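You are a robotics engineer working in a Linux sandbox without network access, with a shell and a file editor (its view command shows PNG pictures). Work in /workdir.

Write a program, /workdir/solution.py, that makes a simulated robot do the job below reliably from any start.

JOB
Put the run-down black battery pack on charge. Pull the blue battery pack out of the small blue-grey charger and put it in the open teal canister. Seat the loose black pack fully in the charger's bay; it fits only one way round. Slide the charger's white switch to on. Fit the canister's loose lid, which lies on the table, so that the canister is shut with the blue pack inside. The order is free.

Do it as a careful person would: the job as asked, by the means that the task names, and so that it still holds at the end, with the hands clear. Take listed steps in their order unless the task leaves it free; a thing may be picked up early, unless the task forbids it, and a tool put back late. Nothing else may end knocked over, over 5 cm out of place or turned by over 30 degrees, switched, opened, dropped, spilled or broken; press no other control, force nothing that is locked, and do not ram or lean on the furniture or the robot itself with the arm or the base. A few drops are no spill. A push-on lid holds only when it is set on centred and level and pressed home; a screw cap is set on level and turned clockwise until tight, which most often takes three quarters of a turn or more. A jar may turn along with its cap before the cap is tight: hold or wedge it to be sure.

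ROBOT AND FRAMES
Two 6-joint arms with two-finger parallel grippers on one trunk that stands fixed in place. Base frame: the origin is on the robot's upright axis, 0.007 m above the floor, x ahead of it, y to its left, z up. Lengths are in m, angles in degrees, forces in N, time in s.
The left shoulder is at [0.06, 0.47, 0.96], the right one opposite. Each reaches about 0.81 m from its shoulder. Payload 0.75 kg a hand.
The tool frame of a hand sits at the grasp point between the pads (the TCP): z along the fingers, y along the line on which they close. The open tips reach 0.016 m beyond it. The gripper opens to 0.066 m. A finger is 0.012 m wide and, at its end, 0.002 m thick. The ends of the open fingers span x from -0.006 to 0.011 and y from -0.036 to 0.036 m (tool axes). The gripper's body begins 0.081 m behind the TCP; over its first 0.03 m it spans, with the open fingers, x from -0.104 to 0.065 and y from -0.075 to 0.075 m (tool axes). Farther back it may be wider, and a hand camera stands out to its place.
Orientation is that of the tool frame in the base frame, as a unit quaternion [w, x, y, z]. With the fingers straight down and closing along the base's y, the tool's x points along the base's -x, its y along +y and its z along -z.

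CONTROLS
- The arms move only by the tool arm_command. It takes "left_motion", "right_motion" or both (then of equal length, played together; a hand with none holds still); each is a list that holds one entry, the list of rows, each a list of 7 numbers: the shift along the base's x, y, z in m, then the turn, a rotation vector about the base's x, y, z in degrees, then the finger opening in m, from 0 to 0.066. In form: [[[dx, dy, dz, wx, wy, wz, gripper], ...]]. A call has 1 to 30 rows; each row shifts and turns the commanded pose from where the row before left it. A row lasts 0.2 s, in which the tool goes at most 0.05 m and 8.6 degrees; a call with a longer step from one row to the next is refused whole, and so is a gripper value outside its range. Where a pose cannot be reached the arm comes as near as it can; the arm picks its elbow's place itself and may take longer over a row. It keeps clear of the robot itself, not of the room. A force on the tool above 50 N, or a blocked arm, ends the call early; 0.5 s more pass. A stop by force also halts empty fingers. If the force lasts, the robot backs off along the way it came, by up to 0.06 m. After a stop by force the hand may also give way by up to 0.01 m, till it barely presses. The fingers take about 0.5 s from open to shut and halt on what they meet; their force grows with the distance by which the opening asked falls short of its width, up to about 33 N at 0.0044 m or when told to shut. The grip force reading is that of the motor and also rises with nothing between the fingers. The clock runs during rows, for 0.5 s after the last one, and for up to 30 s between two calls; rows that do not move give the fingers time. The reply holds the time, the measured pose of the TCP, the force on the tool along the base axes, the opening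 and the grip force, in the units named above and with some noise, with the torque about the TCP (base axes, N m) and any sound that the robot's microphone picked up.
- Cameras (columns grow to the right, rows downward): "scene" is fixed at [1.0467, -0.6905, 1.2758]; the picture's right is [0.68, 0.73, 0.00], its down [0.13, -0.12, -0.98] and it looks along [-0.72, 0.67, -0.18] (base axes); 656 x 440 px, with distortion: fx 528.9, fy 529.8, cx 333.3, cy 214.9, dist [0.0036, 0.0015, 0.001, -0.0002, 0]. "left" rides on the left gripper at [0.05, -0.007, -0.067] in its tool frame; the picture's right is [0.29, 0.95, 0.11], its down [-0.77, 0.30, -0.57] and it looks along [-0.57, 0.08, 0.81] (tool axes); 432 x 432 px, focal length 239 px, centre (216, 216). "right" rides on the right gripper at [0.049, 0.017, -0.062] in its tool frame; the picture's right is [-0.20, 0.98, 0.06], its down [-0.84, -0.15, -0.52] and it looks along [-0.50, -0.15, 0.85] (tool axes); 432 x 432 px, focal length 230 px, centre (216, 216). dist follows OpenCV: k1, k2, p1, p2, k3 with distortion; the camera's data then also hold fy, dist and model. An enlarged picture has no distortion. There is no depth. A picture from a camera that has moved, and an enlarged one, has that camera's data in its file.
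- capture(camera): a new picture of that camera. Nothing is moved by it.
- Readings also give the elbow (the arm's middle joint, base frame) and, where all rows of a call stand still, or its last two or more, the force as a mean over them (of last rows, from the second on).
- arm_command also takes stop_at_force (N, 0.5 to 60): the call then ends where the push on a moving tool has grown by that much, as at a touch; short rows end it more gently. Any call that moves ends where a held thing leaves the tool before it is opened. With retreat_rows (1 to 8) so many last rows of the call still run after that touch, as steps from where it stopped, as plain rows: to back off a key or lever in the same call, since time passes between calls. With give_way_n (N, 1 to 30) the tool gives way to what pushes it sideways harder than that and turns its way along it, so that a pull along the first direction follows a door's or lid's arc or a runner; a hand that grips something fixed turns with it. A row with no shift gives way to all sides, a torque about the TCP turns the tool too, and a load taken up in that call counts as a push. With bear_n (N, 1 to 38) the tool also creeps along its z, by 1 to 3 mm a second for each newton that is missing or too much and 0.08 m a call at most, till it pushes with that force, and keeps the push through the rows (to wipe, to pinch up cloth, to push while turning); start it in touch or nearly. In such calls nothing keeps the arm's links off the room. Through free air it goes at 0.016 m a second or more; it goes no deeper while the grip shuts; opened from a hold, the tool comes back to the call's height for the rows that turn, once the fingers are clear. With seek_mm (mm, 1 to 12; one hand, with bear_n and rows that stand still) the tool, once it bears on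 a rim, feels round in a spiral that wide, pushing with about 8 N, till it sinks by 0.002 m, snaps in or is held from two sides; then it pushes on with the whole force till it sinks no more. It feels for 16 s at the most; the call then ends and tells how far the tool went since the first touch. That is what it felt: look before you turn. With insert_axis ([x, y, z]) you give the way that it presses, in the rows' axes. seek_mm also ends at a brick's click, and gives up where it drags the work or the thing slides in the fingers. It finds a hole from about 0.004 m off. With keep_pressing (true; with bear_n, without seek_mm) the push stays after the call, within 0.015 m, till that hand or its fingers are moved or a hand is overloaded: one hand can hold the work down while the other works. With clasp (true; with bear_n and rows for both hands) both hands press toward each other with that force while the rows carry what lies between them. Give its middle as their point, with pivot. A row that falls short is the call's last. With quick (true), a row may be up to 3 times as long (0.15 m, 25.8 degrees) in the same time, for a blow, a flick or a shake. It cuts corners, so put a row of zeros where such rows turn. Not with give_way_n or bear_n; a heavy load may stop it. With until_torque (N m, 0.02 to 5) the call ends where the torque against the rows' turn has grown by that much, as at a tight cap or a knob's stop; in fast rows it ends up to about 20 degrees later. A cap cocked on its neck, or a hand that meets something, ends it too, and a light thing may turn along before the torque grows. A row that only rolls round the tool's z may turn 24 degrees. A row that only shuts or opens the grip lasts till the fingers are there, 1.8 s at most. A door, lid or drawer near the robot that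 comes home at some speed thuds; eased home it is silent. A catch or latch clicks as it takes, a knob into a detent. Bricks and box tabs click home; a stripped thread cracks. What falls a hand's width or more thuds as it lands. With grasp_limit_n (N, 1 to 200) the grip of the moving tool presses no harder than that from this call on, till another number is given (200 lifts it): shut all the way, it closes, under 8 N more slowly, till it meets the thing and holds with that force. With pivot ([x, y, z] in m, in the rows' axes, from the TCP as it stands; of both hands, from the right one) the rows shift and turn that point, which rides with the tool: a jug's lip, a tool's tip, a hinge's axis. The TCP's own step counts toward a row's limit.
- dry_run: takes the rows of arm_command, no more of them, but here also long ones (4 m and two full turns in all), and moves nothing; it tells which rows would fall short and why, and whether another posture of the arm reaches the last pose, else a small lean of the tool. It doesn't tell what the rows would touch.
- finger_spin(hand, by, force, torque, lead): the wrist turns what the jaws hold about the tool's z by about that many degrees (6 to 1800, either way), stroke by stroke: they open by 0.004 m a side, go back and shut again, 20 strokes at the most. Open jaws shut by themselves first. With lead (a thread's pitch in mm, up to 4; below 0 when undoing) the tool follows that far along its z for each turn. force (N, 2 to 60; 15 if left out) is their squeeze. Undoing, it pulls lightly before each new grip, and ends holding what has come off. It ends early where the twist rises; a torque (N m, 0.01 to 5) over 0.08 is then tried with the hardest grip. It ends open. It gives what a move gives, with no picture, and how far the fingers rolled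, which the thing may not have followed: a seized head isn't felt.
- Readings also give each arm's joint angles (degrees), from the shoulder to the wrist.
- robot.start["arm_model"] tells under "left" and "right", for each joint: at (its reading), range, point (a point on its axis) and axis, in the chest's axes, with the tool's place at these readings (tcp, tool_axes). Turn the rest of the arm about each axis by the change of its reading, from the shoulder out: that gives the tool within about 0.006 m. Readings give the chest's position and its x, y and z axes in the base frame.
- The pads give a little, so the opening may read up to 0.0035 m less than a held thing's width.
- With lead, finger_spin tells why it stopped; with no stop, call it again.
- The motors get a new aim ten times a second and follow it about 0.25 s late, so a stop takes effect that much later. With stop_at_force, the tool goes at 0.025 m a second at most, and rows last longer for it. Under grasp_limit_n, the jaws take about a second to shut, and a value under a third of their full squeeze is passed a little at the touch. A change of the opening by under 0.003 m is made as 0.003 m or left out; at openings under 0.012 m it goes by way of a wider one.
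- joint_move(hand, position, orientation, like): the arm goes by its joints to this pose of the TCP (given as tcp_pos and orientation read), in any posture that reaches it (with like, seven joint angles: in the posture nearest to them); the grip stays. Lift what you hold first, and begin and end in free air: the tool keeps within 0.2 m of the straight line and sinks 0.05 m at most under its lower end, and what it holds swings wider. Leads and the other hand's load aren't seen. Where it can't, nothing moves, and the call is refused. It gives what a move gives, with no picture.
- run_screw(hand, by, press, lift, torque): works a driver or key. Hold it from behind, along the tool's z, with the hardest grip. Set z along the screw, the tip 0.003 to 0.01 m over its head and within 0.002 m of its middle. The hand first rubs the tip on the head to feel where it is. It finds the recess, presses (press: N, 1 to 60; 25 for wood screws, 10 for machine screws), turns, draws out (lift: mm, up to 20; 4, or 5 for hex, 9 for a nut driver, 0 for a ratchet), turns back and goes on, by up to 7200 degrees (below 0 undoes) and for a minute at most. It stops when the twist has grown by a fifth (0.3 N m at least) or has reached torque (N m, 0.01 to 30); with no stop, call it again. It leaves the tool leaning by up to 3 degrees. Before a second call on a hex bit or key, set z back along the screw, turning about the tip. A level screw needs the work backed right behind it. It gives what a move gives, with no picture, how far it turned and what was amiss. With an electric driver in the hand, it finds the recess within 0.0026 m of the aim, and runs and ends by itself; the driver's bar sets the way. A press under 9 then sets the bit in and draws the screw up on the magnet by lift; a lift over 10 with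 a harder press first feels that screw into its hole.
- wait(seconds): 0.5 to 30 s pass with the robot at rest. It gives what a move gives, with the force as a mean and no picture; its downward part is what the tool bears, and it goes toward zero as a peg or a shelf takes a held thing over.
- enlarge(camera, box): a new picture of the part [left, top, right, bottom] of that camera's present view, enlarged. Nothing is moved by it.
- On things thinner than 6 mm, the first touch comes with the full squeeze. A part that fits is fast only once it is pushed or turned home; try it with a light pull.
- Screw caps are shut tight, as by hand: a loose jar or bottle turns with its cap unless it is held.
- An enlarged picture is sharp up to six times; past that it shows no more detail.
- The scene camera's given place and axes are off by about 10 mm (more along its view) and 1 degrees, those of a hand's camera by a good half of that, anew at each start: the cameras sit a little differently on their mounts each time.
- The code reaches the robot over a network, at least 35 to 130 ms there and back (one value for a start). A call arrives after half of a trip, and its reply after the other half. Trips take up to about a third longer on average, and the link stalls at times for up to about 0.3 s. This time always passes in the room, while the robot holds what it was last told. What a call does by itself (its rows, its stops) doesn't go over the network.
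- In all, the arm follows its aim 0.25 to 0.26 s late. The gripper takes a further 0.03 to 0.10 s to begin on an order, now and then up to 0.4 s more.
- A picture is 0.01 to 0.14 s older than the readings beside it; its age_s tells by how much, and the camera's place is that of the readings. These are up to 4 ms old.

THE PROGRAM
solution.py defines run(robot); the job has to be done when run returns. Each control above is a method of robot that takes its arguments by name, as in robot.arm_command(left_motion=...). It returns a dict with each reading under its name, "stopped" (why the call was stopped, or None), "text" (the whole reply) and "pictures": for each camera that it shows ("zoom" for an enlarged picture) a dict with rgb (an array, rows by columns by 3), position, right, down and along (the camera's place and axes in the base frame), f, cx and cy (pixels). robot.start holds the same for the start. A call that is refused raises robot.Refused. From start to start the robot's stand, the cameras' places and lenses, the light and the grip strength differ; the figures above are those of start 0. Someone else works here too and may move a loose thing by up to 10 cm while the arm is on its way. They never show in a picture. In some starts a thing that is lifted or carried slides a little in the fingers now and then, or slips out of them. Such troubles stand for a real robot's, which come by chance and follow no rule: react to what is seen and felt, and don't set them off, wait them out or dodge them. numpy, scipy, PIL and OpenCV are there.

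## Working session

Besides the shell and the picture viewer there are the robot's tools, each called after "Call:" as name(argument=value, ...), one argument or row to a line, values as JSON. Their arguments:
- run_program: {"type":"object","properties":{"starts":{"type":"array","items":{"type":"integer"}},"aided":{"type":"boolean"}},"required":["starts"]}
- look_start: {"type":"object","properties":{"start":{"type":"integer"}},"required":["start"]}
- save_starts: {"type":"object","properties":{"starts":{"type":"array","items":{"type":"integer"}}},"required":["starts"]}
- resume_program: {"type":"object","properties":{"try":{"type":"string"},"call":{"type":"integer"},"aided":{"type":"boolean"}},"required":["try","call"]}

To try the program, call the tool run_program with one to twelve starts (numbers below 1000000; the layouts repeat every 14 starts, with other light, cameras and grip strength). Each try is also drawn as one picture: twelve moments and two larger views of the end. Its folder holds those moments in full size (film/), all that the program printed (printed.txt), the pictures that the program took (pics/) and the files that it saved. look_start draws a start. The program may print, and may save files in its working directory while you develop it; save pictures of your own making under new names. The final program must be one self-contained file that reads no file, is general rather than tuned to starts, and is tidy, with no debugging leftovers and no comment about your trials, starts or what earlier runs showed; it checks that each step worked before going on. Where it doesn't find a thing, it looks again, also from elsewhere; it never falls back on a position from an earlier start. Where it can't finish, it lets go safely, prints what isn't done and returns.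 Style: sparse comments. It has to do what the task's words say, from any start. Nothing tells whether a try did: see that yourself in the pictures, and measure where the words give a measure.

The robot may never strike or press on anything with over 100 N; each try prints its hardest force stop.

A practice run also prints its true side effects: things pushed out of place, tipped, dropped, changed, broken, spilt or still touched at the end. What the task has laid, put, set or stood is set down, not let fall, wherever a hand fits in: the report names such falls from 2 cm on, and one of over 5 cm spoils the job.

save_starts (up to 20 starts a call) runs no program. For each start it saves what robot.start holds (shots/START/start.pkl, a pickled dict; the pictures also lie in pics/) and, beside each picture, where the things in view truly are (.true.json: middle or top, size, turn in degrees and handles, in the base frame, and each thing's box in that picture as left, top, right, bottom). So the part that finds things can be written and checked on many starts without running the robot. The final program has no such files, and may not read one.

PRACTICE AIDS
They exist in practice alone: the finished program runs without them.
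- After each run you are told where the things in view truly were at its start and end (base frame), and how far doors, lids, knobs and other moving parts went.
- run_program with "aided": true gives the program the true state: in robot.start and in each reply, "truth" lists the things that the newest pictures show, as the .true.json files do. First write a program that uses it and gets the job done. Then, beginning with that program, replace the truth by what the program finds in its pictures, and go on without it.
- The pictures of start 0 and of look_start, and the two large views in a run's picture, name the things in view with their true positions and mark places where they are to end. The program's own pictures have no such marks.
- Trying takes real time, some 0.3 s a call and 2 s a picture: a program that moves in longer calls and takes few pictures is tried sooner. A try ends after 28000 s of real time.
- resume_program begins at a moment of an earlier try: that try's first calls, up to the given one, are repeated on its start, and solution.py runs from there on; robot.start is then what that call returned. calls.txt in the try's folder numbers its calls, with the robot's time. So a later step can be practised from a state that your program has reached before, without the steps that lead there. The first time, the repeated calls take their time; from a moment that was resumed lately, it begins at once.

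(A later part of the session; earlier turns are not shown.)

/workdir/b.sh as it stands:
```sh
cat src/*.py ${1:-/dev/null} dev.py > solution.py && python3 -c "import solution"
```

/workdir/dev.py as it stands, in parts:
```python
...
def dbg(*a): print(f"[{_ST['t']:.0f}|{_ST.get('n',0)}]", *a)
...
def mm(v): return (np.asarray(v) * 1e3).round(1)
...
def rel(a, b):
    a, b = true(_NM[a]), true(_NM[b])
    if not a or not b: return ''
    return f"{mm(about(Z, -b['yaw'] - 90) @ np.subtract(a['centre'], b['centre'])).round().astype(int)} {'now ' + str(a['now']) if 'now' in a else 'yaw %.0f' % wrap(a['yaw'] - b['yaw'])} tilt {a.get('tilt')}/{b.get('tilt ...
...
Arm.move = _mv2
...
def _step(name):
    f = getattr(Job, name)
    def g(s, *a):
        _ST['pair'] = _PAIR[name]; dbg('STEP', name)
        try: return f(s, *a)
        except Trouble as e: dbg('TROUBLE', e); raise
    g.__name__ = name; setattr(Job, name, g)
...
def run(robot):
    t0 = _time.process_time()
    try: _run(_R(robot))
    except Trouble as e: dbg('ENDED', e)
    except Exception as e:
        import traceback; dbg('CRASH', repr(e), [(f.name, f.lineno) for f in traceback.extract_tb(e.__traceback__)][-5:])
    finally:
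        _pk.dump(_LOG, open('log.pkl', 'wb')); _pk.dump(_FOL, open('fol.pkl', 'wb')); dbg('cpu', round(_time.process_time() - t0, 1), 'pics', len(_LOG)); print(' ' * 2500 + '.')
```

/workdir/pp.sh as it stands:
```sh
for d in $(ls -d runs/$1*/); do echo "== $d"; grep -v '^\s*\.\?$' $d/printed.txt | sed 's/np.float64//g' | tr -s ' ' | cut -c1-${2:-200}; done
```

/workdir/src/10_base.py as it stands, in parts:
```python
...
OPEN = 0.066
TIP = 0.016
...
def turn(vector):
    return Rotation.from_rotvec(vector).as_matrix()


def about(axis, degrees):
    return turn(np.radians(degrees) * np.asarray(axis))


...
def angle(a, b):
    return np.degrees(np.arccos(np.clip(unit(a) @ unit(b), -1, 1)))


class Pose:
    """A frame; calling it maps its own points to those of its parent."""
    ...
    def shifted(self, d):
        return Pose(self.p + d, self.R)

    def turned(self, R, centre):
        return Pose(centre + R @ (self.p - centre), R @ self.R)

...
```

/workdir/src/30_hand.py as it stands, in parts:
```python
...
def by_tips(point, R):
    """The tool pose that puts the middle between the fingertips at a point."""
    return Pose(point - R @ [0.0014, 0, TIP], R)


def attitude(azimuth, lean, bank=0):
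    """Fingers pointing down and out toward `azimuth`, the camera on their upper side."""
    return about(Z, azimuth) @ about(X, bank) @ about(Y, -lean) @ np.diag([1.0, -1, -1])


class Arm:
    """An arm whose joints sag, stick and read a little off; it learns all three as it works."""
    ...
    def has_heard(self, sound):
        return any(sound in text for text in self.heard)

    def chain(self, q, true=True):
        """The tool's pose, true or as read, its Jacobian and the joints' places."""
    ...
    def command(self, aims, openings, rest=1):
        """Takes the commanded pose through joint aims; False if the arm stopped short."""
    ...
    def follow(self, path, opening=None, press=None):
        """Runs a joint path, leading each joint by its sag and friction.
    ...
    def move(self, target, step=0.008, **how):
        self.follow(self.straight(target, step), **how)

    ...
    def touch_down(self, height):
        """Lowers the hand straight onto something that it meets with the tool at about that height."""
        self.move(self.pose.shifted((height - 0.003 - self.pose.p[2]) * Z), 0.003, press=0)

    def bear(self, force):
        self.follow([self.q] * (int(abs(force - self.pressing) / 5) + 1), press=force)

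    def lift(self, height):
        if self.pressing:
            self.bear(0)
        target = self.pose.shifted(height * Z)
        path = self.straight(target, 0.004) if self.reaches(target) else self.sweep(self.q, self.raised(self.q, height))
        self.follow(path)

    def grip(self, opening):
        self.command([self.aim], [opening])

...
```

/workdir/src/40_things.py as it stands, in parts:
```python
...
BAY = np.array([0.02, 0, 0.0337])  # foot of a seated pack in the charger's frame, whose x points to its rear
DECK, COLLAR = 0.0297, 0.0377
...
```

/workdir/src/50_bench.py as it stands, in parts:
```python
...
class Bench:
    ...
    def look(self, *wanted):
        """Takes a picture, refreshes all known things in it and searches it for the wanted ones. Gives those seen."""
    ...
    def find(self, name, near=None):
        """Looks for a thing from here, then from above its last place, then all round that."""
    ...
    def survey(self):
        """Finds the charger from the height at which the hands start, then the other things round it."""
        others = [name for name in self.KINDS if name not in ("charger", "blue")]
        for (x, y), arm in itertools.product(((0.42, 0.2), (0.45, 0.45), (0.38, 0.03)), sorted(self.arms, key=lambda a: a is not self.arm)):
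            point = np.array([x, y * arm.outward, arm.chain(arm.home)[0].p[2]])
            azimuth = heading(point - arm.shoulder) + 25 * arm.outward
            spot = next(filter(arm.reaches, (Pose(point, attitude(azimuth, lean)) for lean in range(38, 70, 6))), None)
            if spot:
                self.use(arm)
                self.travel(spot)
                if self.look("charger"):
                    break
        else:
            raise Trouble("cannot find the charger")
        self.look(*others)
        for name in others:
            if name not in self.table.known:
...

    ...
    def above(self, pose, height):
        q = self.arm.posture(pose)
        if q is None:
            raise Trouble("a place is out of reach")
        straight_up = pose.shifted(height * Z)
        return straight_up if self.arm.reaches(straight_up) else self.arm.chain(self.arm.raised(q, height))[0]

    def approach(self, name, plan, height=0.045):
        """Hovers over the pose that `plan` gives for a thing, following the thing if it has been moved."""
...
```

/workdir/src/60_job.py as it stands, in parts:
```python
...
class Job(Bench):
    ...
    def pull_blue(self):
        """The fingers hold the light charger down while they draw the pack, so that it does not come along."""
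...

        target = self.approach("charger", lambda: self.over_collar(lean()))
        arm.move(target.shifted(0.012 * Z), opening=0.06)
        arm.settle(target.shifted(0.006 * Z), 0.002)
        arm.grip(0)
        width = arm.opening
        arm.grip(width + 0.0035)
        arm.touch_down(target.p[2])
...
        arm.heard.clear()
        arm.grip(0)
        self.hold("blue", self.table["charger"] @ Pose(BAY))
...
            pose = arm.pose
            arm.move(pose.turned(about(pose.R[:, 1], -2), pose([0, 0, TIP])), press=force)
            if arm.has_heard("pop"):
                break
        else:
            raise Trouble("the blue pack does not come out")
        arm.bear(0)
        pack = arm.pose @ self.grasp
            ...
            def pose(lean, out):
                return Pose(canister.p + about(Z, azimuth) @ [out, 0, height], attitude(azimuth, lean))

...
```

```bash
cd /workdir && python3 - <<'E'
s=open('dev.py').read()
if '_FOL' not in s:
    s=s.replace("def _step(name):","""_FOL = []; _fo = Arm.follow
def _fo2(s, path, opening=None, press=None):
    e = dict(side=s.side, q0=s.q, aim0=s.aim, path=np.array(path), press=press, held=s.opening < 0.05, sag=s.sag.copy(), fr=s.friction.copy(), n=_ST.get('n'))
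    _fo(s, path, opening, press); T, J, pts = s.chain(s.q); _FOL.append(dict(e, q=s.q, aim=s.aim, way=s.way, J=J, pts=pts, T=(T.p, T.R)))
    if press and np.any(path[-1] != e['q0']): dbg('  pressmove', press, mm(s.pose.p - s.chain(path[-1])[0].p), f"o{s.opening * 1e3:.1f} L{angle(s.pose.R[:, 2], -Z):.1f} F{s.force.round()}", rel(*_ST['pair']))
Arm.follow = _fo2
def _step(name):""")
    s=s.replace("_pk.dump(_CAL, open('cal.pkl', 'wb'));","_pk.dump(_FOL, open('fol.pkl', 'wb'));")
    open('dev.py','w').write(s)
s=open('src/60_job.py').read()
s=s.replace("arm.bear(12)","arm.bear(18)").replace("for force in (12, 12, 10, 10, 8, 8):","for force in (15, 11, 7, 3):")
open('src/60_job.py','w').write(s)
s=open('src/50_bench.py').read()
s=s.replace("""self.find(name, near=self.table["charger"].p - 0.1 * X)""","""self.find(name, near=self.table["charger"].p - 0.1 * X + 0.12 * self.arm.outward * Y)""")
open('src/50_bench.py','w').write(s)
E
cat > main.py <<'E'
def run(robot):
    job = Job(robot); job.survey()
    job.pull_blue()
    arm = job.arm; rng = np.random.default_rng(int(arm.q[0] * 1e4) % 1000); arm.lift(0.015); base = arm.pose
    for k in range(24):
        size = rng.choice([0.002, 0.005, 0.01])
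        arm.move(base.turned(turn(rng.normal(size=3) * size * 5), base.p).shifted(rng.uniform(-1, 1, 3) * size))
E
./b.sh main.py; grep -n "bear(18)\|(15, 11" src/60_job.py
```

```text
63:        arm.bear(18)
67:        for force in (15, 11, 7, 3):
```

Call:
run_program(
  starts=[15,2,7,11],
  aided=true,
)

```text
start 15: the program ran to its end; ended at 33 s after 18 calls; force stops 0; side effects: charger is still touched; spare battery is still touched; picture: runs/022_start15/film.png
truly, at the start (base frame, m): battery charger middle [0.59, -0.219, 0.911], turned -96.0 degrees; blue battery pack middle [0.61, -0.221, 0.941], turned -96.0 degrees; canister middle [0.468, -0.045, 0.96], turned -96.0 degrees; black battery pack middle [0.423, -0.259, 0.907], turned -95.0 degrees; charger bay top [0.61, -0.221, 0.926], turned -96.0 degrees; charger switch middle [0.56, -0.228, 0.929], slid to 0.0 (shut 0.0, open 0.014); wooden word sign middle [0.642, 0.509, 0.943], turned -109.0 degrees; battery charger cord middle [0.553, -0.43, 0.904]
truly, at the end (base frame, m): battery charger middle [0.583, -0.223, 0.911], turned -97.0 degrees; blue battery pack middle [0.602, -0.225, 0.941], turned -97.0 degrees; canister middle [0.468, -0.045, 0.96], turned -96.0 degrees; black battery pack middle [0.423, -0.259, 0.907], turned -95.0 degrees; charger bay top [0.602, -0.225, 0.926], turned -97.0 degrees; charger switch middle [0.553, -0.231, 0.929], slid to 0.0 (shut 0.0, open 0.014); lid middle [0.639, -0.028, 0.914], turned -87.0 degrees; bookend middle [0.834, -0.271, 0.97], turned -101.0 degrees; battery charger cord middle [0.549, -0.433, 0.904]; wooden word sign middle [0.642, 0.509, 0.943], turned -109.0 degrees; yellow flying pig middle [0.959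, -0.001, 0.93], turned -136.0 degrees; pig spring middle [0.959, -0.002, 1.006], turned to -0.0 degrees (shut -25.0, open 25.0); yellow pig body middle [0.958, -0.003, 1.085], turned to 0.0 degrees (shut -22.0, open 22.0)
truly, parts that move: charger switch slides from 0 (shut) to 14 (open) mm: 0 at the start, 0 to 0 on the way, 0 at the end; pig spring turns from -25 (shut) to 25 (open) degrees: -0 at the start, -0 to -0 on the way, -0 at the end; yellow pig body turns from -22 (shut) to 22 (open) degrees: 0 at the start, 0 to 0 on the way, 0 at the end
                                                                                                                                                                                                                                                                                                                                                                                                                                                                                                                                                                                                                                                                                                                                                                                                                                                                                                                                                                                                                                                                                                                                                                                                                                                                                                                                                                                                                                                                                                                                                                                                                                                                                                                                                                                                                                                                                                           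                                                                                                                                                                                                                                                                                                                                                                                                                                                                                                                                                                                                                                                                                       .

start 2: the program ran to its end; ended at 64 s after 43 calls; force stops 0; side effects: spare battery is still touched; picture: runs/022_start2/film.png
truly, at the start (base frame, m): battery charger middle [0.574, -0.164, 0.916], turned -90.0 degrees; blue battery pack middle [0.594, -0.164, 0.945], turned -90.0 degrees; canister middle [0.433, -0.004, 0.964], turned -90.0 degrees; black battery pack middle [0.38, -0.26, 0.912], turned -107.0 degrees; charger bay top [0.594, -0.164, 0.931], turned -90.0 degrees; charger switch middle [0.546, -0.176, 0.934], slid to 0.0 (shut 0.0, open 0.014); wooden word sign middle [0.642, 0.596, 0.943], turned -68.0 degrees; battery charger cord middle [0.561, -0.378, 0.909]
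truly, at the end (base frame, m): battery charger middle [0.567, -0.167, 0.916], turned -90.0 degrees; blue battery pack middle [0.592, -0.169, 0.976], turned -91.0 degrees; canister middle [0.433, -0.004, 0.964], turned -90.0 degrees; black battery pack middle [0.38, -0.26, 0.912], turned -107.0 degrees; charger bay top [0.587, -0.167, 0.931], turned -90.0 degrees; charger switch middle [0.539, -0.179, 0.934], slid to 0.0 (shut 0.0, open 0.014); cactus middle [0.813, -0.252, 0.978], turned 6.0 degrees; battery charger cord middle [0.557, -0.381, 0.909]; lid middle [0.575, 0.049, 0.919], turned -33.0 degrees; bookend middle [0.767, 0.005, 0.976], turned -143.0 degrees; battery charger plug middle [0.625, -0.484, 0.937], turned -90.0 degrees; wooden word sign middle [0.642, 0.596, 0.943], turned -68.0 degrees
truly, parts that move: charger switch slides from 0 (shut) to 14 (open) mm: 0 at the start, 0 to 0 on the way, 0 at the end
                                                                                                                                                                                                                                                                                                                                                                                                                                                                                                                                                                                                                                                                                                                                                                                                                                                                                                                                                                                                                                                                                                                                                                                                                                                                                                                                                                                                                                                                                                              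                                                                                                                                                                                                                                                                                                                                                                                                                                                                                                                                                                                                                                                                                                                                                                                                                                                                                                                                                                                                                                                                                    .

start 7: the program ran to its end; ended at 71 s after 46 calls; force stops 0; side effects: spare battery is still touched; picture: runs/022_start7/film.png
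truly, at the start (base frame, m): battery charger middle [0.563, 0.176, 0.925], turned -92.0 degrees; blue battery pack middle [0.583, 0.175, 0.955], turned -92.0 degrees; canister middle [0.428, 0.341, 0.974], turned -92.0 degrees; black battery pack middle [0.365, 0.126, 0.921], turned -84.0 degrees; charger bay top [0.583, 0.175, 0.94], turned -92.0 degrees; charger switch middle [0.534, 0.165, 0.943], slid to 0.0 (shut 0.0, open 0.014)
truly, at the end (base frame, m): battery charger middle [0.56, 0.177, 0.925], turned -92.0 degrees; blue battery pack middle [0.586, 0.181, 0.988], turned -96.0 degrees; canister middle [0.428, 0.341, 0.974], turned -92.0 degrees; black battery pack middle [0.365, 0.126, 0.921], turned -84.0 degrees; charger bay top [0.58, 0.176, 0.94], turned -92.0 degrees; charger switch middle [0.531, 0.166, 0.943], slid to 0.0 (shut 0.0, open 0.014); book middle [0.809, 0.145, 1.019], turned -75.0 degrees; lid middle [0.606, 0.386, 0.928], turned -121.0 degrees; battery charger cord middle [0.541, -0.037, 0.918]; battery charger plug middle [0.602, -0.145, 0.946], turned -92.0 degrees
truly, parts that move: charger switch slides from 0 (shut) to 14 (open) mm: 0 at the start, 0 to 0 on the way, 0 at the end
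                                                                                                                                                                                                                                                                                                                                                                                                                                                                                                                                                                                                                                                                                                                                                                                                                                                                                                                                                                                                                                                                                                                                                                                                                                                                                                                                                                                                                                                                                                                                                                                                                                                                                                                                                                                                                                                                                                                                                                                                                                                                                                                                                                                                                                                                                                                                                                                                                                                                                                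                                                                                                  .

start 11: the program ran to its end; ended at 64 s after 44 calls; force stops 0; side effects: spare battery is still touched; picture: runs/022_start11/film.png
truly, at the start (base frame, m): battery charger middle [0.616, -0.27, 0.915], turned -97.0 degrees; blue battery pack middle [0.636, -0.272, 0.945], turned -97.0 degrees; canister middle [0.496, -0.094, 0.964], turned -97.0 degrees; black battery pack middle [0.441, -0.31, 0.911], turned -96.0 degrees; charger bay top [0.636, -0.272, 0.93], turned -97.0 degrees; charger switch middle [0.587, -0.278, 0.933], slid to 0.0 (shut 0.0, open 0.014); wooden word sign middle [0.681, 0.46, 0.944], turned -48.0 degrees
truly, at the end (base frame, m): battery charger middle [0.612, -0.272, 0.915], turned -97.0 degrees; blue battery pack middle [0.634, -0.268, 0.988], turned -98.0 degrees; canister middle [0.496, -0.094, 0.964], turned -97.0 degrees; black battery pack middle [0.441, -0.31, 0.911], turned -96.0 degrees; charger bay top [0.631, -0.274, 0.93], turned -97.0 degrees; charger switch middle [0.582, -0.28, 0.933], slid to 0.0 (shut 0.0, open 0.014); lid middle [0.717, -0.133, 0.918], turned -89.0 degrees; cactus middle [0.832, -0.331, 0.983], turned -130.0 degrees; pen pot middle [0.694, -0.48, 0.943], turned 47.0 degrees; battery charger cord middle [0.575, -0.483, 0.908]; book middle [0.722, 0.035, 1.008], turned -39.0 degrees; battery charger plug middle [0.628, -0.593, 0.936], turned -97.0 degrees; pig spring middle [0.998, -0.018, 1.018], turned to -0.0 degrees (shut -25.0, open 25.0); yellow flying pig middle [0.998, -0.018, 0.936], turned -115.0 degrees; wooden word sign middle [0.681, 0.46, 0.944],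 turned -48.0 degrees; yellow pig body middle [0.997, -0.02, 1.101], turned to 0.0 degrees (shut -22.0, open 22.0)
truly, parts that move: charger switch slides from 0 (shut) to 14 (open) mm: 0 at the start, 0 to 0 on the way, 0 at the end; pig spring turns from -25 (shut) to 25 (open) degrees: -0 at the start, -0 to -0 on the way, -0 at the end; yellow pig body turns from -22 (shut) to 22 (open) degrees: 0 at the start, 0 to 0 on the way, 0 at the end
                                                                                                                                                                                                                                                                                                                                                                                                                                                                                                                                                                                                                                                                                                                                                                                                                                                                                                                                                                                                                                                                                                                                                                                                                                                                                                                                                                                                                                                                                                                                                                                                                                                                                                                                                                                                                                                                                                                                                                                                                       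                                                                                                                                                                                                                                                                                                                                                                                                                                                                                                                                                                           .
```

```bash
cd /workdir && ./pp.sh $(ls runs | tail -1 | cut -c1-3) 200 | grep -v "look#[0-1] "
```

```text
== runs/022_start11/
[10|5] STEP pull_blue
[20|7] look#2 charger : charg 0.93/1[-1 -4 2]
[23|9] settle [ 0 -1 0] s-1.51 f1.18 o59.8 z950.9 L35 F6 [20 0 30] yaw 0 tilt 0/0 @[ 616 -270 915]
[24|10] grip 0 o42.3 z950.9 L35 F2 [20 0 30] yaw 0 tilt 0/0 @[ 616 -270 915]
[26|11] grip 0.0458 o45.1 z951.1 L35 F2 [20 0 30] yaw 0 tilt 0/0 @[ 616 -270 915]
[28|12] touch_down -0.6 o45.1 z944.3 L35 F9 [20 0 30] yaw 0 tilt 0/0 @[ 616 -270 915]
[29|13] bear 18 o45.1 z944.2 L35 F19 [20 0 30] yaw 0 tilt 0/0 @[ 615 -270 915]
[30|14] grip 0 o42.0 z944.2 L34 F26 [20 0 30] yaw 0 tilt 0/0 @[ 614 -271 915]
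[32|15] pressmove 15 [-2.8 -0.3 -0.2] o42.0 L31.7 F[-11. -5. 11.] [20 0 30] yaw 0 tilt 0/0 @[ 612 -272 915]
[33|16] !! heard: pop
[33|16] pressmove 11 [-1.3 -0.3 0.2] o42.3 L29.2 F[-11. -4. 8.] [20 0 31] yaw 0 tilt 2/0 @[ 611 -272 915]
[34|17] bear 0 o42.3 z945.7 L29 F-1 [21 0 32] yaw 0 tilt 3/0 @[ 611 -272 915]
[36|18] lift 0.02 o42.3 z964.0 L29 F-8 [21 0 50] yaw -1 tilt 3/0 @[ 612 -272 915]
[36|19] look#3 charger : HELD 0.80 d[-0.2 0.4 -1.5] r[ 0.1 -1.9 0.5] tilt 2/3 charg 0.95/0[-1 -4 2] lid 0.93/0[-1 -4 2]
[38|20] lift 0.015 o42.3 z980.5 L29 F-9 [23 -1 67] yaw -1 tilt 3/0 @[ 612 -272 915]
[64|44] cpu 6.0 pics 4
== runs/022_start15/
[10|5] STEP pull_blue
[20|7] look#2 charger : charg 0.96/4[1 0 4]
[23|9] settle [0 0 0] s-1.62 f1.20 o59.0 z948.4 L35 F0 [20 0 30] yaw 0 tilt 0/0 @[ 590 -219 911]
[24|10] grip 0 o41.9 z948.6 L35 F0 [20 0 30] yaw 0 tilt 0/0 @[ 589 -220 911]
[25|11] grip 0.0454 o45.0 z948.3 L35 F-5 [20 0 30] yaw 0 tilt 0/0 @[ 589 -220 911]
[26|12] touch_down -0.8 o45.0 z942.0 L35 F9 [20 0 30] yaw 0 tilt 0/0 @[ 589 -220 911]
[28|13] bear 18 o45.0 z941.9 L34 F24 [20 0 30] yaw 0 tilt 0/0 @[ 588 -221 911]
[29|14] grip 0 o41.9 z942.1 L34 F21 [20 0 30] yaw 0 tilt 0/0 @[ 587 -221 911]
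[30|15] pressmove 15 [-3.8 -0.9 -0.5] o41.9 L31.4 F[-10. -7. 12.] [20 0 30] yaw 0 tilt 0/0 @[ 583 -222 911]
[31|16] pressmove 11 [-0.8 -0.1 -0.4] o41.8 L29.0 F[-10. -5. 9.] [19 0 30] yaw 0 tilt 0/0 @[ 583 -223 911]
[32|17] pressmove 7 [-0.3 0. -0.3] o41.8 L27.0 F[-15. -8. 4.] [19 0 30] yaw 0 tilt 0/0 @[ 583 -223 911]
[33|18] pressmove 3 [-0.1 0.1 -0.4] o41.8 L24.8 F[-24. -11. -0.] [19 0 30] yaw 0 tilt 0/0 @[ 583 -223 911]
[33|18] TROUBLE the blue pack does not come out
[33|18] ENDED the blue pack does not come out
[33|18] cpu 5.2 pics 3
== runs/022_start2/
[10|5] STEP pull_blue
[20|7] look#2 charger : charg 0.93/4[-14 7 2]
[23|9] settle [0 1 0] s-1.75 f1.28 o60.1 z951.6 L35 F0 [20 0 29] yaw 0 tilt 0/0 @[ 574 -164 916]
[25|10] grip 0 o41.8 z951.2 L35 F0 [20 0 29] yaw 0 tilt 0/0 @[ 574 -164 916]
[26|11] grip 0.0453 o45.0 z951.3 L35 F-2 [20 0 29] yaw 0 tilt 0/0 @[ 574 -164 916]
[27|12] touch_down -0.3 o45.0 z945.0 L36 F7 [20 0 29] yaw 0 tilt 0/0 @[ 574 -164 916]
[29|13] bear 18 o45.0 z942.5 L35 F23 [20 0 29] yaw 0 tilt 0/0 @[ 570 -165 916]
[30|14] grip 0 o41.2 z942.4 L35 F22 [20 0 29] yaw 0 tilt 0/0 @[ 569 -167 916]
[31|15] !! heard: pop
[31|15] pressmove 15 [-2.5 -1.2 0.5] o41.5 L31.7 F[-11. -10. 12.] [21 -1 30] yaw 0 tilt 3/0 @[ 566 -167 916]
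[32|16] bear 0 o41.5 z944.1 L32 F-2 [20 0 31] yaw 0 tilt 3/0 @[ 567 -167 916]
[34|17] lift 0.02 o41.5 z963.0 L32 F-9 [21 0 49] yaw -1 tilt 2/0 @[ 567 -167 916]
[34|18] look#3 charger : HELD 0.82 d[ 2.6 0.2 -2.4] r[0.1 6.2 0.1] tilt 7/2 charg 0.92/0[-14 7 2]
[37|19] lift 0.015 o41.5 z977.5 L32 F-10 [21 0 64] yaw -1 tilt 2/0 @[ 567 -167 916]
[64|43] cpu 6.3 pics 4
== runs/022_start7/
[11|6] look#2 canister : charg 0.90/0[ -4 -16 -1] lid 0.96/0[ 0 -16 -1] black 0.91/0[ -8 -12 -1]
[19|8] look#3 canister : black 0.88/16[-7 -4 5] canis 0.89/1[-4 1 3]
[19|8] STEP pull_blue
[26|10] look#4 charger : charg 0.91/4[-4 0 5]
[28|12] settle [ 0 0 -1] s-1.74 f1.16 o59.8 z962.1 L35 F2 [20 0 30] yaw 0 tilt 0/0 @[563 176 925]
[30|13] grip 0 o42.3 z962.2 L35 F-0 [20 1 30] yaw -1 tilt 0/0 @[563 175 925]
[31|14] grip 0.0458 o46.1 z962.2 L35 F-4 [20 1 30] yaw 0 tilt 0/0 @[563 175 925]
[32|15] touch_down 0.3 o45.6 z957.8 L36 F13 [20 0 30] yaw 0 tilt 0/0 @[563 175 925]
[34|16] bear 18 o45.6 z957.7 L36 F21 [20 1 30] yaw 0 tilt 0/0 @[563 175 925]
[37|17] grip 0 o42.6 z957.7 L36 F24 [20 0 30] yaw 0 tilt 0/0 @[562 176 925]
[38|18] !! heard: pop
[38|18] pressmove 15 [-2.7 1. 0.5] o42.6 L33.1 F[-7. 6. 12.] [20 0 31] yaw 0 tilt 2/0 @[560 177 925]
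[40|19] bear 0 o42.6 z959.9 L33 F2 [20 0 32] yaw 0 tilt 2/0 @[560 177 925]
[42|20] lift 0.02 o42.6 z978.5 L33 F-10 [22 2 51] yaw 0 tilt 2/0 @[560 177 925]
[42|21] look#5 charger : HELD 0.96 d[ 1.4 0. -1.2] r[-0.5 0.8 0.3] tilt 1/2 charg 0.93/3[-4 0 5]
[44|22] lift 0.015 o42.6 z990.6 L33 F-10 [23 2 64] yaw 0 tilt 2/0 @[560 177 925]
[71|46] cpu 6.2 pics 6
```

```bash
cd /workdir
cat > main.py <<'E'
def run(robot):
    job = Job(robot); job.survey(); arm = job.arm; _ST['pair'] = ('blue', 'charger')
    def spot(x, lean):
        charger = job.table["charger"]
        toe = [x, 0, max(DECK, COLLAR - (x - 0.0355) / np.tan(np.radians(lean + 17.8)))]
        R = charger.R @ attitude(0, lean)
        return Pose(charger(toe) - R @ [-0.0036, 0, TIP], R)
    for x, lean, P in ((0.048, 33, 12), (0.046, 28, 12), (0.051, 35, 12), (0.05, 45, 12), (0.040, 30, 12)):
        dbg('TRY', x, lean, P)
        target = job.approach("charger", lambda: spot(x, lean))
        arm.move(target.shifted(0.012 * Z), opening=0.06)
        arm.move(target.shifted(0.006 * Z)); arm.command([arm.aim], [0.0445])
        arm.touch_down(target.p[2]); arm.bear(P); arm.heard.clear(); arm.grip(0); arm.look()
        for k in range(5):
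            pose = arm.pose
            arm.move(pose.turned(about(pose.R[:, 1], -2), pose([0, 0, TIP])), press=P)
            if arm.has_heard("pop"): break
        arm.follow([arm.q] * 2, press=0); arm.command([arm.aim], [OPEN]); arm.move(job.above(target, 0.045))
        if arm.has_heard("pop"):
            job.look()
            top = job.table["charger"] @ by_tips(BAY + [0.004, 0, 0.033], attitude(0, 33))
            arm.move(top.shifted(0.012 * Z), opening=0.02); arm.move(top.shifted(0.006 * Z)); arm.touch_down(top.p[2] + 0.001)
            for f in (5, 10, 15, 20):
                if not arm.has_heard("click"): arm.bear(f)
            arm.follow([arm.q] * 2, press=0); arm.move(top.shifted(0.02 * Z)); arm.command([arm.aim], [OPEN])
E
./b.sh main.py
```

```text
(no output)
```

Call:
run_program(
  starts=[15],
  aided=true,
)

```text
start 15: the program ran to its end; ended at 128 s after 98 calls; force stops 0; side effects: the hand isn't clear of spare battery; picture: runs/023_start15/film.png
truly, at the start (base frame, m): battery charger middle [0.59, -0.219, 0.911], turned -96.0 degrees; blue battery pack middle [0.61, -0.221, 0.941], turned -96.0 degrees; canister middle [0.468, -0.045, 0.96], turned -96.0 degrees; black battery pack middle [0.423, -0.259, 0.907], turned -95.0 degrees; charger bay top [0.61, -0.221, 0.926], turned -96.0 degrees; charger switch middle [0.56, -0.228, 0.929], slid to 0.0 (shut 0.0, open 0.014); wooden word sign middle [0.642, 0.509, 0.943], turned -109.0 degrees; battery charger cord middle [0.553, -0.43, 0.904]
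truly, at the end (base frame, m): battery charger middle [0.574, -0.225, 0.911], turned -98.0 degrees; blue battery pack middle [0.598, -0.227, 0.943], turned -98.0 degrees; canister middle [0.468, -0.045, 0.96], turned -96.0 degrees; black battery pack middle [0.423, -0.259, 0.907], turned -95.0 degrees; charger bay top [0.593, -0.227, 0.926], turned -98.0 degrees; charger switch middle [0.544, -0.233, 0.929], slid to 0.0 (shut 0.0, open 0.014); lid middle [0.639, -0.028, 0.914], turned -87.0 degrees; battery charger cord middle [0.543, -0.435, 0.904]; bookend middle [0.834, -0.271, 0.97], turned -101.0 degrees; wooden word sign middle [0.642, 0.509, 0.943], turned -109.0 degrees; pig spring middle [0.959, -0.002, 1.006], turned to -0.0 degrees (shut -25.0, open 25.0); yellow flying pig middle [0.959, -0.001, 0.93], turned -136.0 degrees; yellow pig body middle [0.958, -0.003, 1.085], turned to 0.0 degrees (shut -22.0, open 22.0)
truly, parts that move: charger switch slides from 0 (shut) to 14 (open) mm: 0 at the start, 0 to 0 on the way, 0 at the end; pig spring turns from -25 (shut) to 25 (open) degrees: -0 at the start, -0 to -0 on the way, -0 at the end; yellow pig body turns from -22 (shut) to 22 (open) degrees: 0 at the start, 0 to 0 on the way, 0 at the end
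                                                                                                                                                                                                                                                                                                                                                                                                                                                                                                                                                                                                                                                                                                                                                                                                                                                                                                                                                                                                                                                                                                                                                                                                                                                                                                                                                                                                                                                                                                                                                                                                                                                                                                                                                                                                                                                                                                                                                                                                                                                                                                                                                                                                                                                                                                                                                                                                                                                                                                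                                                                                                  .
```

```bash
cd /workdir && ./pp.sh $(ls runs | tail -1 | cut -c1-3) 200 | grep -v "look#"
```

```text
== runs/023_start15/
[10|5] TRY 0.048 33 12
[26|11] touch_down -1.1 o43.9 z940.7 L33 F9 [20 0 30] yaw 0 tilt 0/0 @[ 590 -219 911]
[27|12] bear 12 o44.1 z940.6 L33 F14 [20 -1 30] yaw 0 tilt 0/0 @[ 589 -219 911]
[29|13] grip 0 o40.7 z940.6 L32 F18 [20 -1 30] yaw 0 tilt 0/0 @[ 588 -220 911]
[30|15] pressmove 12 [ 0.3 -0.2 -0. ] o40.7 L30.1 F[-10. -6. 9.] [21 -1 29] yaw 0 tilt 2/2 @[ 589 -220 913]
[31|16] !! heard: pop
[31|16] pressmove 12 [-1.8 -0.3 0.2] o40.9 L27.4 F[-8. -5. 11.] [21 0 32] yaw 0 tilt 5/0 @[ 588 -221 911]
[39|23] touch_down -2.1 o19.8 z972.6 L33 F9 [21 0 31] yaw 0 tilt 0/0 @[ 589 -221 911]
[40|24] bear 5 o19.8 z972.4 L33 F13 [21 0 31] yaw 0 tilt 0/0 @[ 589 -221 911]
[42|25] bear 10 o19.8 z972.1 L33 F20 [20 0 31] yaw -1 tilt 0/0 @[ 589 -221 911]
[43|26] bear 15 o19.8 z972.1 L32 F22 [19 0 30] yaw -1 tilt 1/0 @[ 589 -221 911]
[44|27] bear 20 o19.4 z972.1 L32 F29 [19 0 31] yaw -1 tilt 2/0 @[ 589 -221 911]
[48|30] TRY 0.046 28 12
[56|36] touch_down -1.4 o44.5 z938.3 L28 F2 [20 0 31] yaw -2 tilt 0/0 @[ 589 -221 911]
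[57|37] bear 12 o44.1 z938.1 L28 F14 [20 0 31] yaw -2 tilt 0/0 @[ 589 -221 911]
[59|38] grip 0 o41.2 z938.2 L28 F16 [19 -1 31] yaw -1 tilt 0/0 @[ 589 -221 911]
[60|40] pressmove 12 [-0.7 -0.2 -0.1] o41.2 L25.1 F[-14. -8. 8.] [20 0 32] yaw -1 tilt 3/0 @[ 588 -222 911]
[61|41] pressmove 12 [-0.5 -0.2 -0.1] o41.2 L22.7 F[-11. -7. 7.] [21 0 33] yaw -1 tilt 5/0 @[ 588 -222 911]
[62|42] pressmove 12 [-0.3 0.2 -0.1] o41.2 L20.3 F[-16. -7. 7.] [21 -1 34] yaw 0 tilt 7/0 @[ 588 -222 911]
[63|43] pressmove 12 [-0.1 0. -0.1] o41.2 L17.8 F[-20. -10. 6.] [22 -1 35] yaw 0 tilt 10/0 @[ 588 -222 911]
[64|44] pressmove 12 [-0.2 -0.2 0.2] o41.2 L15.3 F[-19. -9. 7.] [22 -1 36] yaw 0 tilt 12/0 @[ 588 -222 911]
[68|47] TRY 0.051 35 12
[75|53] touch_down -2.0 o43.9 z939.9 L35 F5 [20 0 31] yaw -2 tilt 0/0 @[ 588 -222 911]
[77|54] bear 12 o44.3 z938.6 L35 F19 [19 -1 31] yaw -3 tilt 0/0 @[ 586 -222 911]
[78|55] grip 0 o39.8 z938.6 L35 F13 [20 0 31] yaw -2 tilt 1/0 @[ 584 -223 911]
[80|57] pressmove 12 [-1.3 -0.2 -0.2] o39.8 L32.2 F[-10. -5. 10.] [21 0 32] yaw -2 tilt 3/0 @[ 583 -223 911]
[81|58] pressmove 12 [-0.4 -0.2 -0.2] o39.8 L29.9 F[-12. -6. 10.] [21 -1 34] yaw -2 tilt 6/0 @[ 583 -223 911]
[82|59] pressmove 12 [-0.4 -0.1 -0.2] o39.8 L27.9 F[-10. -5. 9.] [23 -1 35] yaw -1 tilt 8/0 @[ 582 -223 911]
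[83|60] pressmove 12 [-0.4 0. -0.2] o39.8 L25.8 F[-10. -6. 8.] [24 -1 36] yaw -1 tilt 11/0 @[ 582 -223 911]
[84|61] pressmove 12 [ 0.1 -0.4 -0.5] o39.8 L23.7 F[-11. -7. 8.] [25 -1 36] yaw -1 tilt 13/0 @[ 582 -224 911]
[88|64] TRY 0.05 45 12
[95|70] touch_down -1.0 o44.5 z939.4 L45 F8 [21 1 32] yaw -1 tilt 11/0 @[ 582 -224 911]
[97|71] bear 12 o44.5 z939.4 L45 F15 [21 1 32] yaw -1 tilt 11/0 @[ 582 -224 911]
[98|72] grip 0 o41.9 z938.9 L45 F14 [21 0 32] yaw 0 tilt 11/0 @[ 581 -224 911]
[99|74] pressmove 12 [-0.7 -0. -0.7] o41.9 L42.4 F[-7. -5. 10.] [22 0 33] yaw 0 tilt 9/0 @[ 580 -224 911]
[100|75] pressmove 12 [-0.3 -0.1 -0.8] o41.9 L40.1 F[-5. -5. 11.] [24 -1 33] yaw 0 tilt 6/0 @[ 579 -224 911]
[101|76] pressmove 12 [-0.3 -0.2 -0.8] o41.8 L37.6 F[-7. -6. 10.] [25 -1 34] yaw -1 tilt 4/0 @[ 578 -224 911]
[102|77] pressmove 12 [-0.2 -0.3 -1. ] o41.8 L35.0 F[-7. -6. 10.] [27 0 34] yaw 0 tilt 1/0 @[ 577 -224 911]
[103|78] pressmove 12 [-0.4 -0.1 -0.2] o41.8 L32.8 F[-10. -5. 10.] [28 -1 35] yaw 0 tilt 1/0 @[ 577 -223 911]
[108|81] TRY 0.04 30 12
[116|87] touch_down 1.3 o45.5 z947.9 L29 F6 [25 0 33] yaw -1 tilt 13/0 @[ 576 -224 911]
[117|88] bear 12 o45.7 z947.0 L29 F21 [25 0 33] yaw -1 tilt 9/0 @[ 576 -224 911]
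[119|89] grip 0 o45.0 z947.0 L29 F15 [25 0 33] yaw -1 tilt 9/0 @[ 576 -224 911]
[120|91] pressmove 12 [-1.3 -0.3 -0.3] o44.8 L26.5 F[-10. -6. 9.] [26 0 34] yaw -1 tilt 7/0 @[ 574 -224 911]
[121|92] pressmove 12 [-0.2 -0.1 -0.1] o44.8 L24.0 F[-11. -6. 8.] [26 0 34] yaw -1 tilt 4/0 @[ 574 -224 911]
[122|93] pressmove 12 [-0.3 -0.2 -0.3] o44.8 L21.6 F[-11. -6. 7.] [27 0 34] yaw -1 tilt 2/0 @[ 574 -224 911]
[123|94] pressmove 12 [-0.3 -0.1 -0.4] o44.8 L19.6 F[-12. -7. 8.] [27 0 35] yaw -1 tilt 1/0 @[ 574 -225 911]
[124|95] pressmove 12 [ 0. -0.2 -0.2] o44.8 L17.6 F[-15. -8. 7.] [28 0 35] yaw 0 tilt 3/0 @[ 574 -225 911]
[128|98] cpu 6.3 pics 13
```

```bash
cd /workdir
cat > an2.py <<'E'
import pickle,glob,numpy as np,sys
np.set_printoptions(precision=2,suppress=True,linewidth=200)
for f in sorted(glob.glob(f'runs/{sys.argv[1]}*/fol.pkl')):
    L=[c for c in pickle.load(open(f,'rb')) if c['press'] is None]
    if len(L)<12: continue
    e=np.degrees([c['aim']-c['q'] for c in L]); mv=np.degrees([c['q']-c['q0'] for c in L]); want=np.degrees([c['path'][-1]-c['q0'] for c in L]); way=np.array([c['way'] for c in L])
    err=np.array([(c['J']@(c['q']-c['path'][-1]))[:3] for c in L])*1e3
    print(f,len(L),'rms err',np.sqrt((err[4:]**2).mean(0)),'max',np.abs(err[4:]).max(0))
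    for j in range(6):
        p=e[4:][way[4:,j]>0,j];m=e[4:][way[4:,j]<0,j]
        print('  j',j+1,'plus %.2f sd %.2f  minus %.2f sd %.2f'%(p.mean(),p.std(),m.mean(),m.std()),' qerr sd %.2f'%(mv-want)[4:,j].std())
    if len(sys.argv)>2:
        for c,a,b,w,x in list(zip(L,e,mv,want,err))[4:]: print(c['n'],len(c['path']),'want',w[[1,2,4]],'moved',b[[1,2,4]],'e',a[[1,2,4]],'way',c['way'][[1,2,4]],x.round(1))
E
python3 an2.py 022_start[21]; python3 an2.py 022_start7 v
```

```text
runs/022_start11/fol.pkl 30 rms err [0.74 0.61 1.06] max [1.71 1.88 2.15]
  j 1 plus 0.17 sd 0.05  minus -0.18 sd 0.05  qerr sd 0.06
  j 2 plus -0.32 sd 0.19  minus -3.18 sd 0.08  qerr sd 0.23
  j 3 plus 0.03 sd 0.20  minus -0.85 sd 0.47  qerr sd 0.46
  j 4 plus 0.03 sd 0.16  minus -0.29 sd 0.14  qerr sd 0.20
  j 5 plus 0.09 sd 0.39  minus -0.49 sd 0.17  qerr sd 0.48
  j 6 plus 0.24 sd 0.17  minus -0.09 sd 0.16  qerr sd 0.22
runs/022_start2/fol.pkl 30 rms err [0.68 0.62 1.49] max [1.91 1.47 5.86]
  j 1 plus 0.14 sd 0.05  minus -0.17 sd 0.06  qerr sd 0.08
  j 2 plus -0.55 sd 0.13  minus -3.06 sd 0.14  qerr sd 0.17
  j 3 plus 0.29 sd 0.28  minus -0.62 sd 0.27  qerr sd 0.32
  j 4 plus -0.04 sd 0.14  minus -0.33 sd 0.16  qerr sd 0.19
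  j 5 plus 0.02 sd 0.21  minus -0.39 sd 0.30  qerr sd 0.33
  j 6 plus 0.10 sd 0.13  minus -0.06 sd 0.14  qerr sd 0.18
runs/022_start7/fol.pkl 31 rms err [1.05 0.94 1.27] max [2.02 1.84 3.2 ]
  j 1 plus 0.16 sd 0.11  minus -0.10 sd 0.12  qerr sd 0.12
  j 2 plus -0.34 sd 0.26  minus -3.06 sd 0.21  qerr sd 0.25
  j 3 plus 0.04 sd 0.43  minus -0.89 sd 0.53  qerr sd 0.48
  j 4 plus -0.04 sd 0.18  minus -0.28 sd 0.24  qerr sd 0.23
  j 5 plus 0.16 sd 0.37  minus -0.45 sd 0.30  qerr sd 0.46
  j 6 plus 0.20 sd 0.33  minus -0.13 sd 0.26  qerr sd 0.33
11 1 want [-0.27  0.4  -0.66] moved [-0.16  0.49 -0.72] e [-2.96  0.01 -0.38] way [-1.  1. -1.] [-0.2 -0.3 -1.4]
19 6 want [-0.61 -2.8   3.19] moved [-0.41 -2.92  3.08] e [-3.11 -0.5  -0.15] way [-1. -1.  1.] [ 1.5  1.2 -1.4]
21 4 want [-0.29 -2.37  2.51] moved [-0.05 -2.49  2.48] e [-3.29 -0.43 -0.17] way [-1. -1.  1.] [ 1.1  0.6 -1.6]
22 1 want [-0.69  0.9  -0.34] moved [-0.55  0.58 -0.32] e [-3.31  0.46 -0.37] way [-1.  1. -1.] [ 0.6 -1.2  0.8]
23 2 want [ -4.05   8.96 -11.65] moved [ -3.94   8.48 -11.  ] e [-3.33  0.74 -1.  ] way [-1.  1. -1.] [0.7 1.5 1.1]
24 2 want [ 2.46 -3.98  5.22] moved [ 1.74 -2.78  3.84] e [-0.18 -1.39  0.75] way [ 1. -1.  1.] [-0.8 -0.4  1.6]
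25 1 want [ 2.18 -4.98  5.89] moved [ 2.46 -5.18  5.84] e [-0.57 -0.6  -0.05] way [ 1. -1.  1.] [ 1.3  0.3 -1.4]
26 1 want [ 1.77 -3.79  5.49] moved [ 1.32 -2.95  4.7 ] e [-0.04 -1.55  0.7 ] way [ 1. -1.  1.] [-0.6  0.   0.1]
27 1 want [-1.74  3.7  -4.85] moved [-2.02  4.07 -4.73] e [-2.74 -0.51 -0.02] way [-1.  1. -1.] [-1.8  0.   0.7]
28 1 want [ 0.38 -0.95  0.78] moved [ 0.23 -0.71  0.68] e [ 0.03 -1.42  0.33] way [ 1. -1.  1.] [-0.9 -0.7  0.4]
29 2 want [-0.27  2.18 -4.38] moved [-0.13  1.57 -3.41] e [-2.9   0.21 -0.9 ] way [-1.  1. -1.] [-0.3  1.3  0.9]
30 1 want [ 1.01 -1.71  3.11] moved [ 1.02 -1.33  2.59] e [-0.08 -1.47  0.45] way [ 1. -1.  1.] [ 0.1 -0.6 -1.6]
31 3 want [  3.29 -10.95  12.21] moved [  3.4  -10.94  11.92] e [-0.19 -1.25  0.43] way [ 1. -1.  1.] [ 1.1  0.1 -1.2]
32 3 want [ -4.2   10.09 -11.8 ] moved [ -4.33  10.23 -11.51] e [-2.81 -0.4  -0.15] way [-1.  1. -1.] [-1.5  0.1  0.1]
33 2 want [ 2.05 -3.89  2.66] moved [ 2.22 -3.97  2.56] e [-0.26 -1.24  0.25] way [ 1. -1.  1.] [ 1.7  1.8 -1.1]
34 4 want [-2.53  6.19 -3.  ] moved [-2.58  6.11 -2.92] e [-2.9  -0.22 -0.08] way [-1.  1. -1.] [-0.4 -0.4  0.6]
35 2 want [ 0.56 -2.08  1.18] moved [ 0.72 -2.37  1.35] e [-0.37 -0.93 -0.02] way [ 1. -1.  1.] [ 0.3 -0.6  0. ]
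36 1 want [-0.11  0.26 -0.06] moved [-0.31  0.87 -0.11] e [-2.77 -0.73  0.11] way [-1.  1.  1.] [-1.1  1.8 -1.8]
37 1 want [ 0.78 -2.08  1.38] moved [ 0.9  -2.02  1.09] e [-0.4  -1.31  0.35] way [ 1. -1.  1.] [-0.1 -1.8 -1.2]
38 2 want [-1.49  2.19  1.37] moved [-1.37  2.    0.93] e [-3.   -0.17  0.62] way [-1.  1.  1.] [ 2.  -0.1  0. ]
39 2 want [ 1.93 -3.19  0.07] moved [ 2.14 -3.71  0.64] e [-0.58 -0.69 -0.22] way [ 1. -1.  1.] [0.1 0.2 0.5]
40 2 want [ 0.87 -2.76  1.07] moved [ 1.33 -3.85  1.87] e [-0.96  0.09 -0.45] way [ 1. -1.  1.] [1.3 0.1 1.4]
41 2 want [-2.9   6.87 -4.73] moved [-2.86  6.6  -4.38] e [-3.27  0.46 -0.65] way [-1.  1. -1.] [-0.5 -0.6  1.1]
42 2 want [ 0.77  1.52 -0.66] moved [ 0.47  1.47 -0.71] e [-0.49  0.38 -0.44] way [ 1.  1. -1.] [0.2 0.2 3.2]
43 2 want [-1.35 -0.91  2.21] moved [-1.15 -1.51  2.37] e [-3.3   0.1  -0.41] way [-1. -1.  1.] [ 1.2 -1.   1.8]
44 2 want [ 1.7  -1.36 -0.61] moved [ 1.35 -0.67 -0.73] e [-0.36 -0.79 -0.47] way [ 1. -1. -1.] [-1.8  1.1 -0.9]
45 1 want [-0.58  0.65 -2.36] moved [-0.55  0.81 -2.42] e [-3.16  0.26 -0.47] way [-1.  1. -1.] [ 0.6  1.7 -1.1]
```

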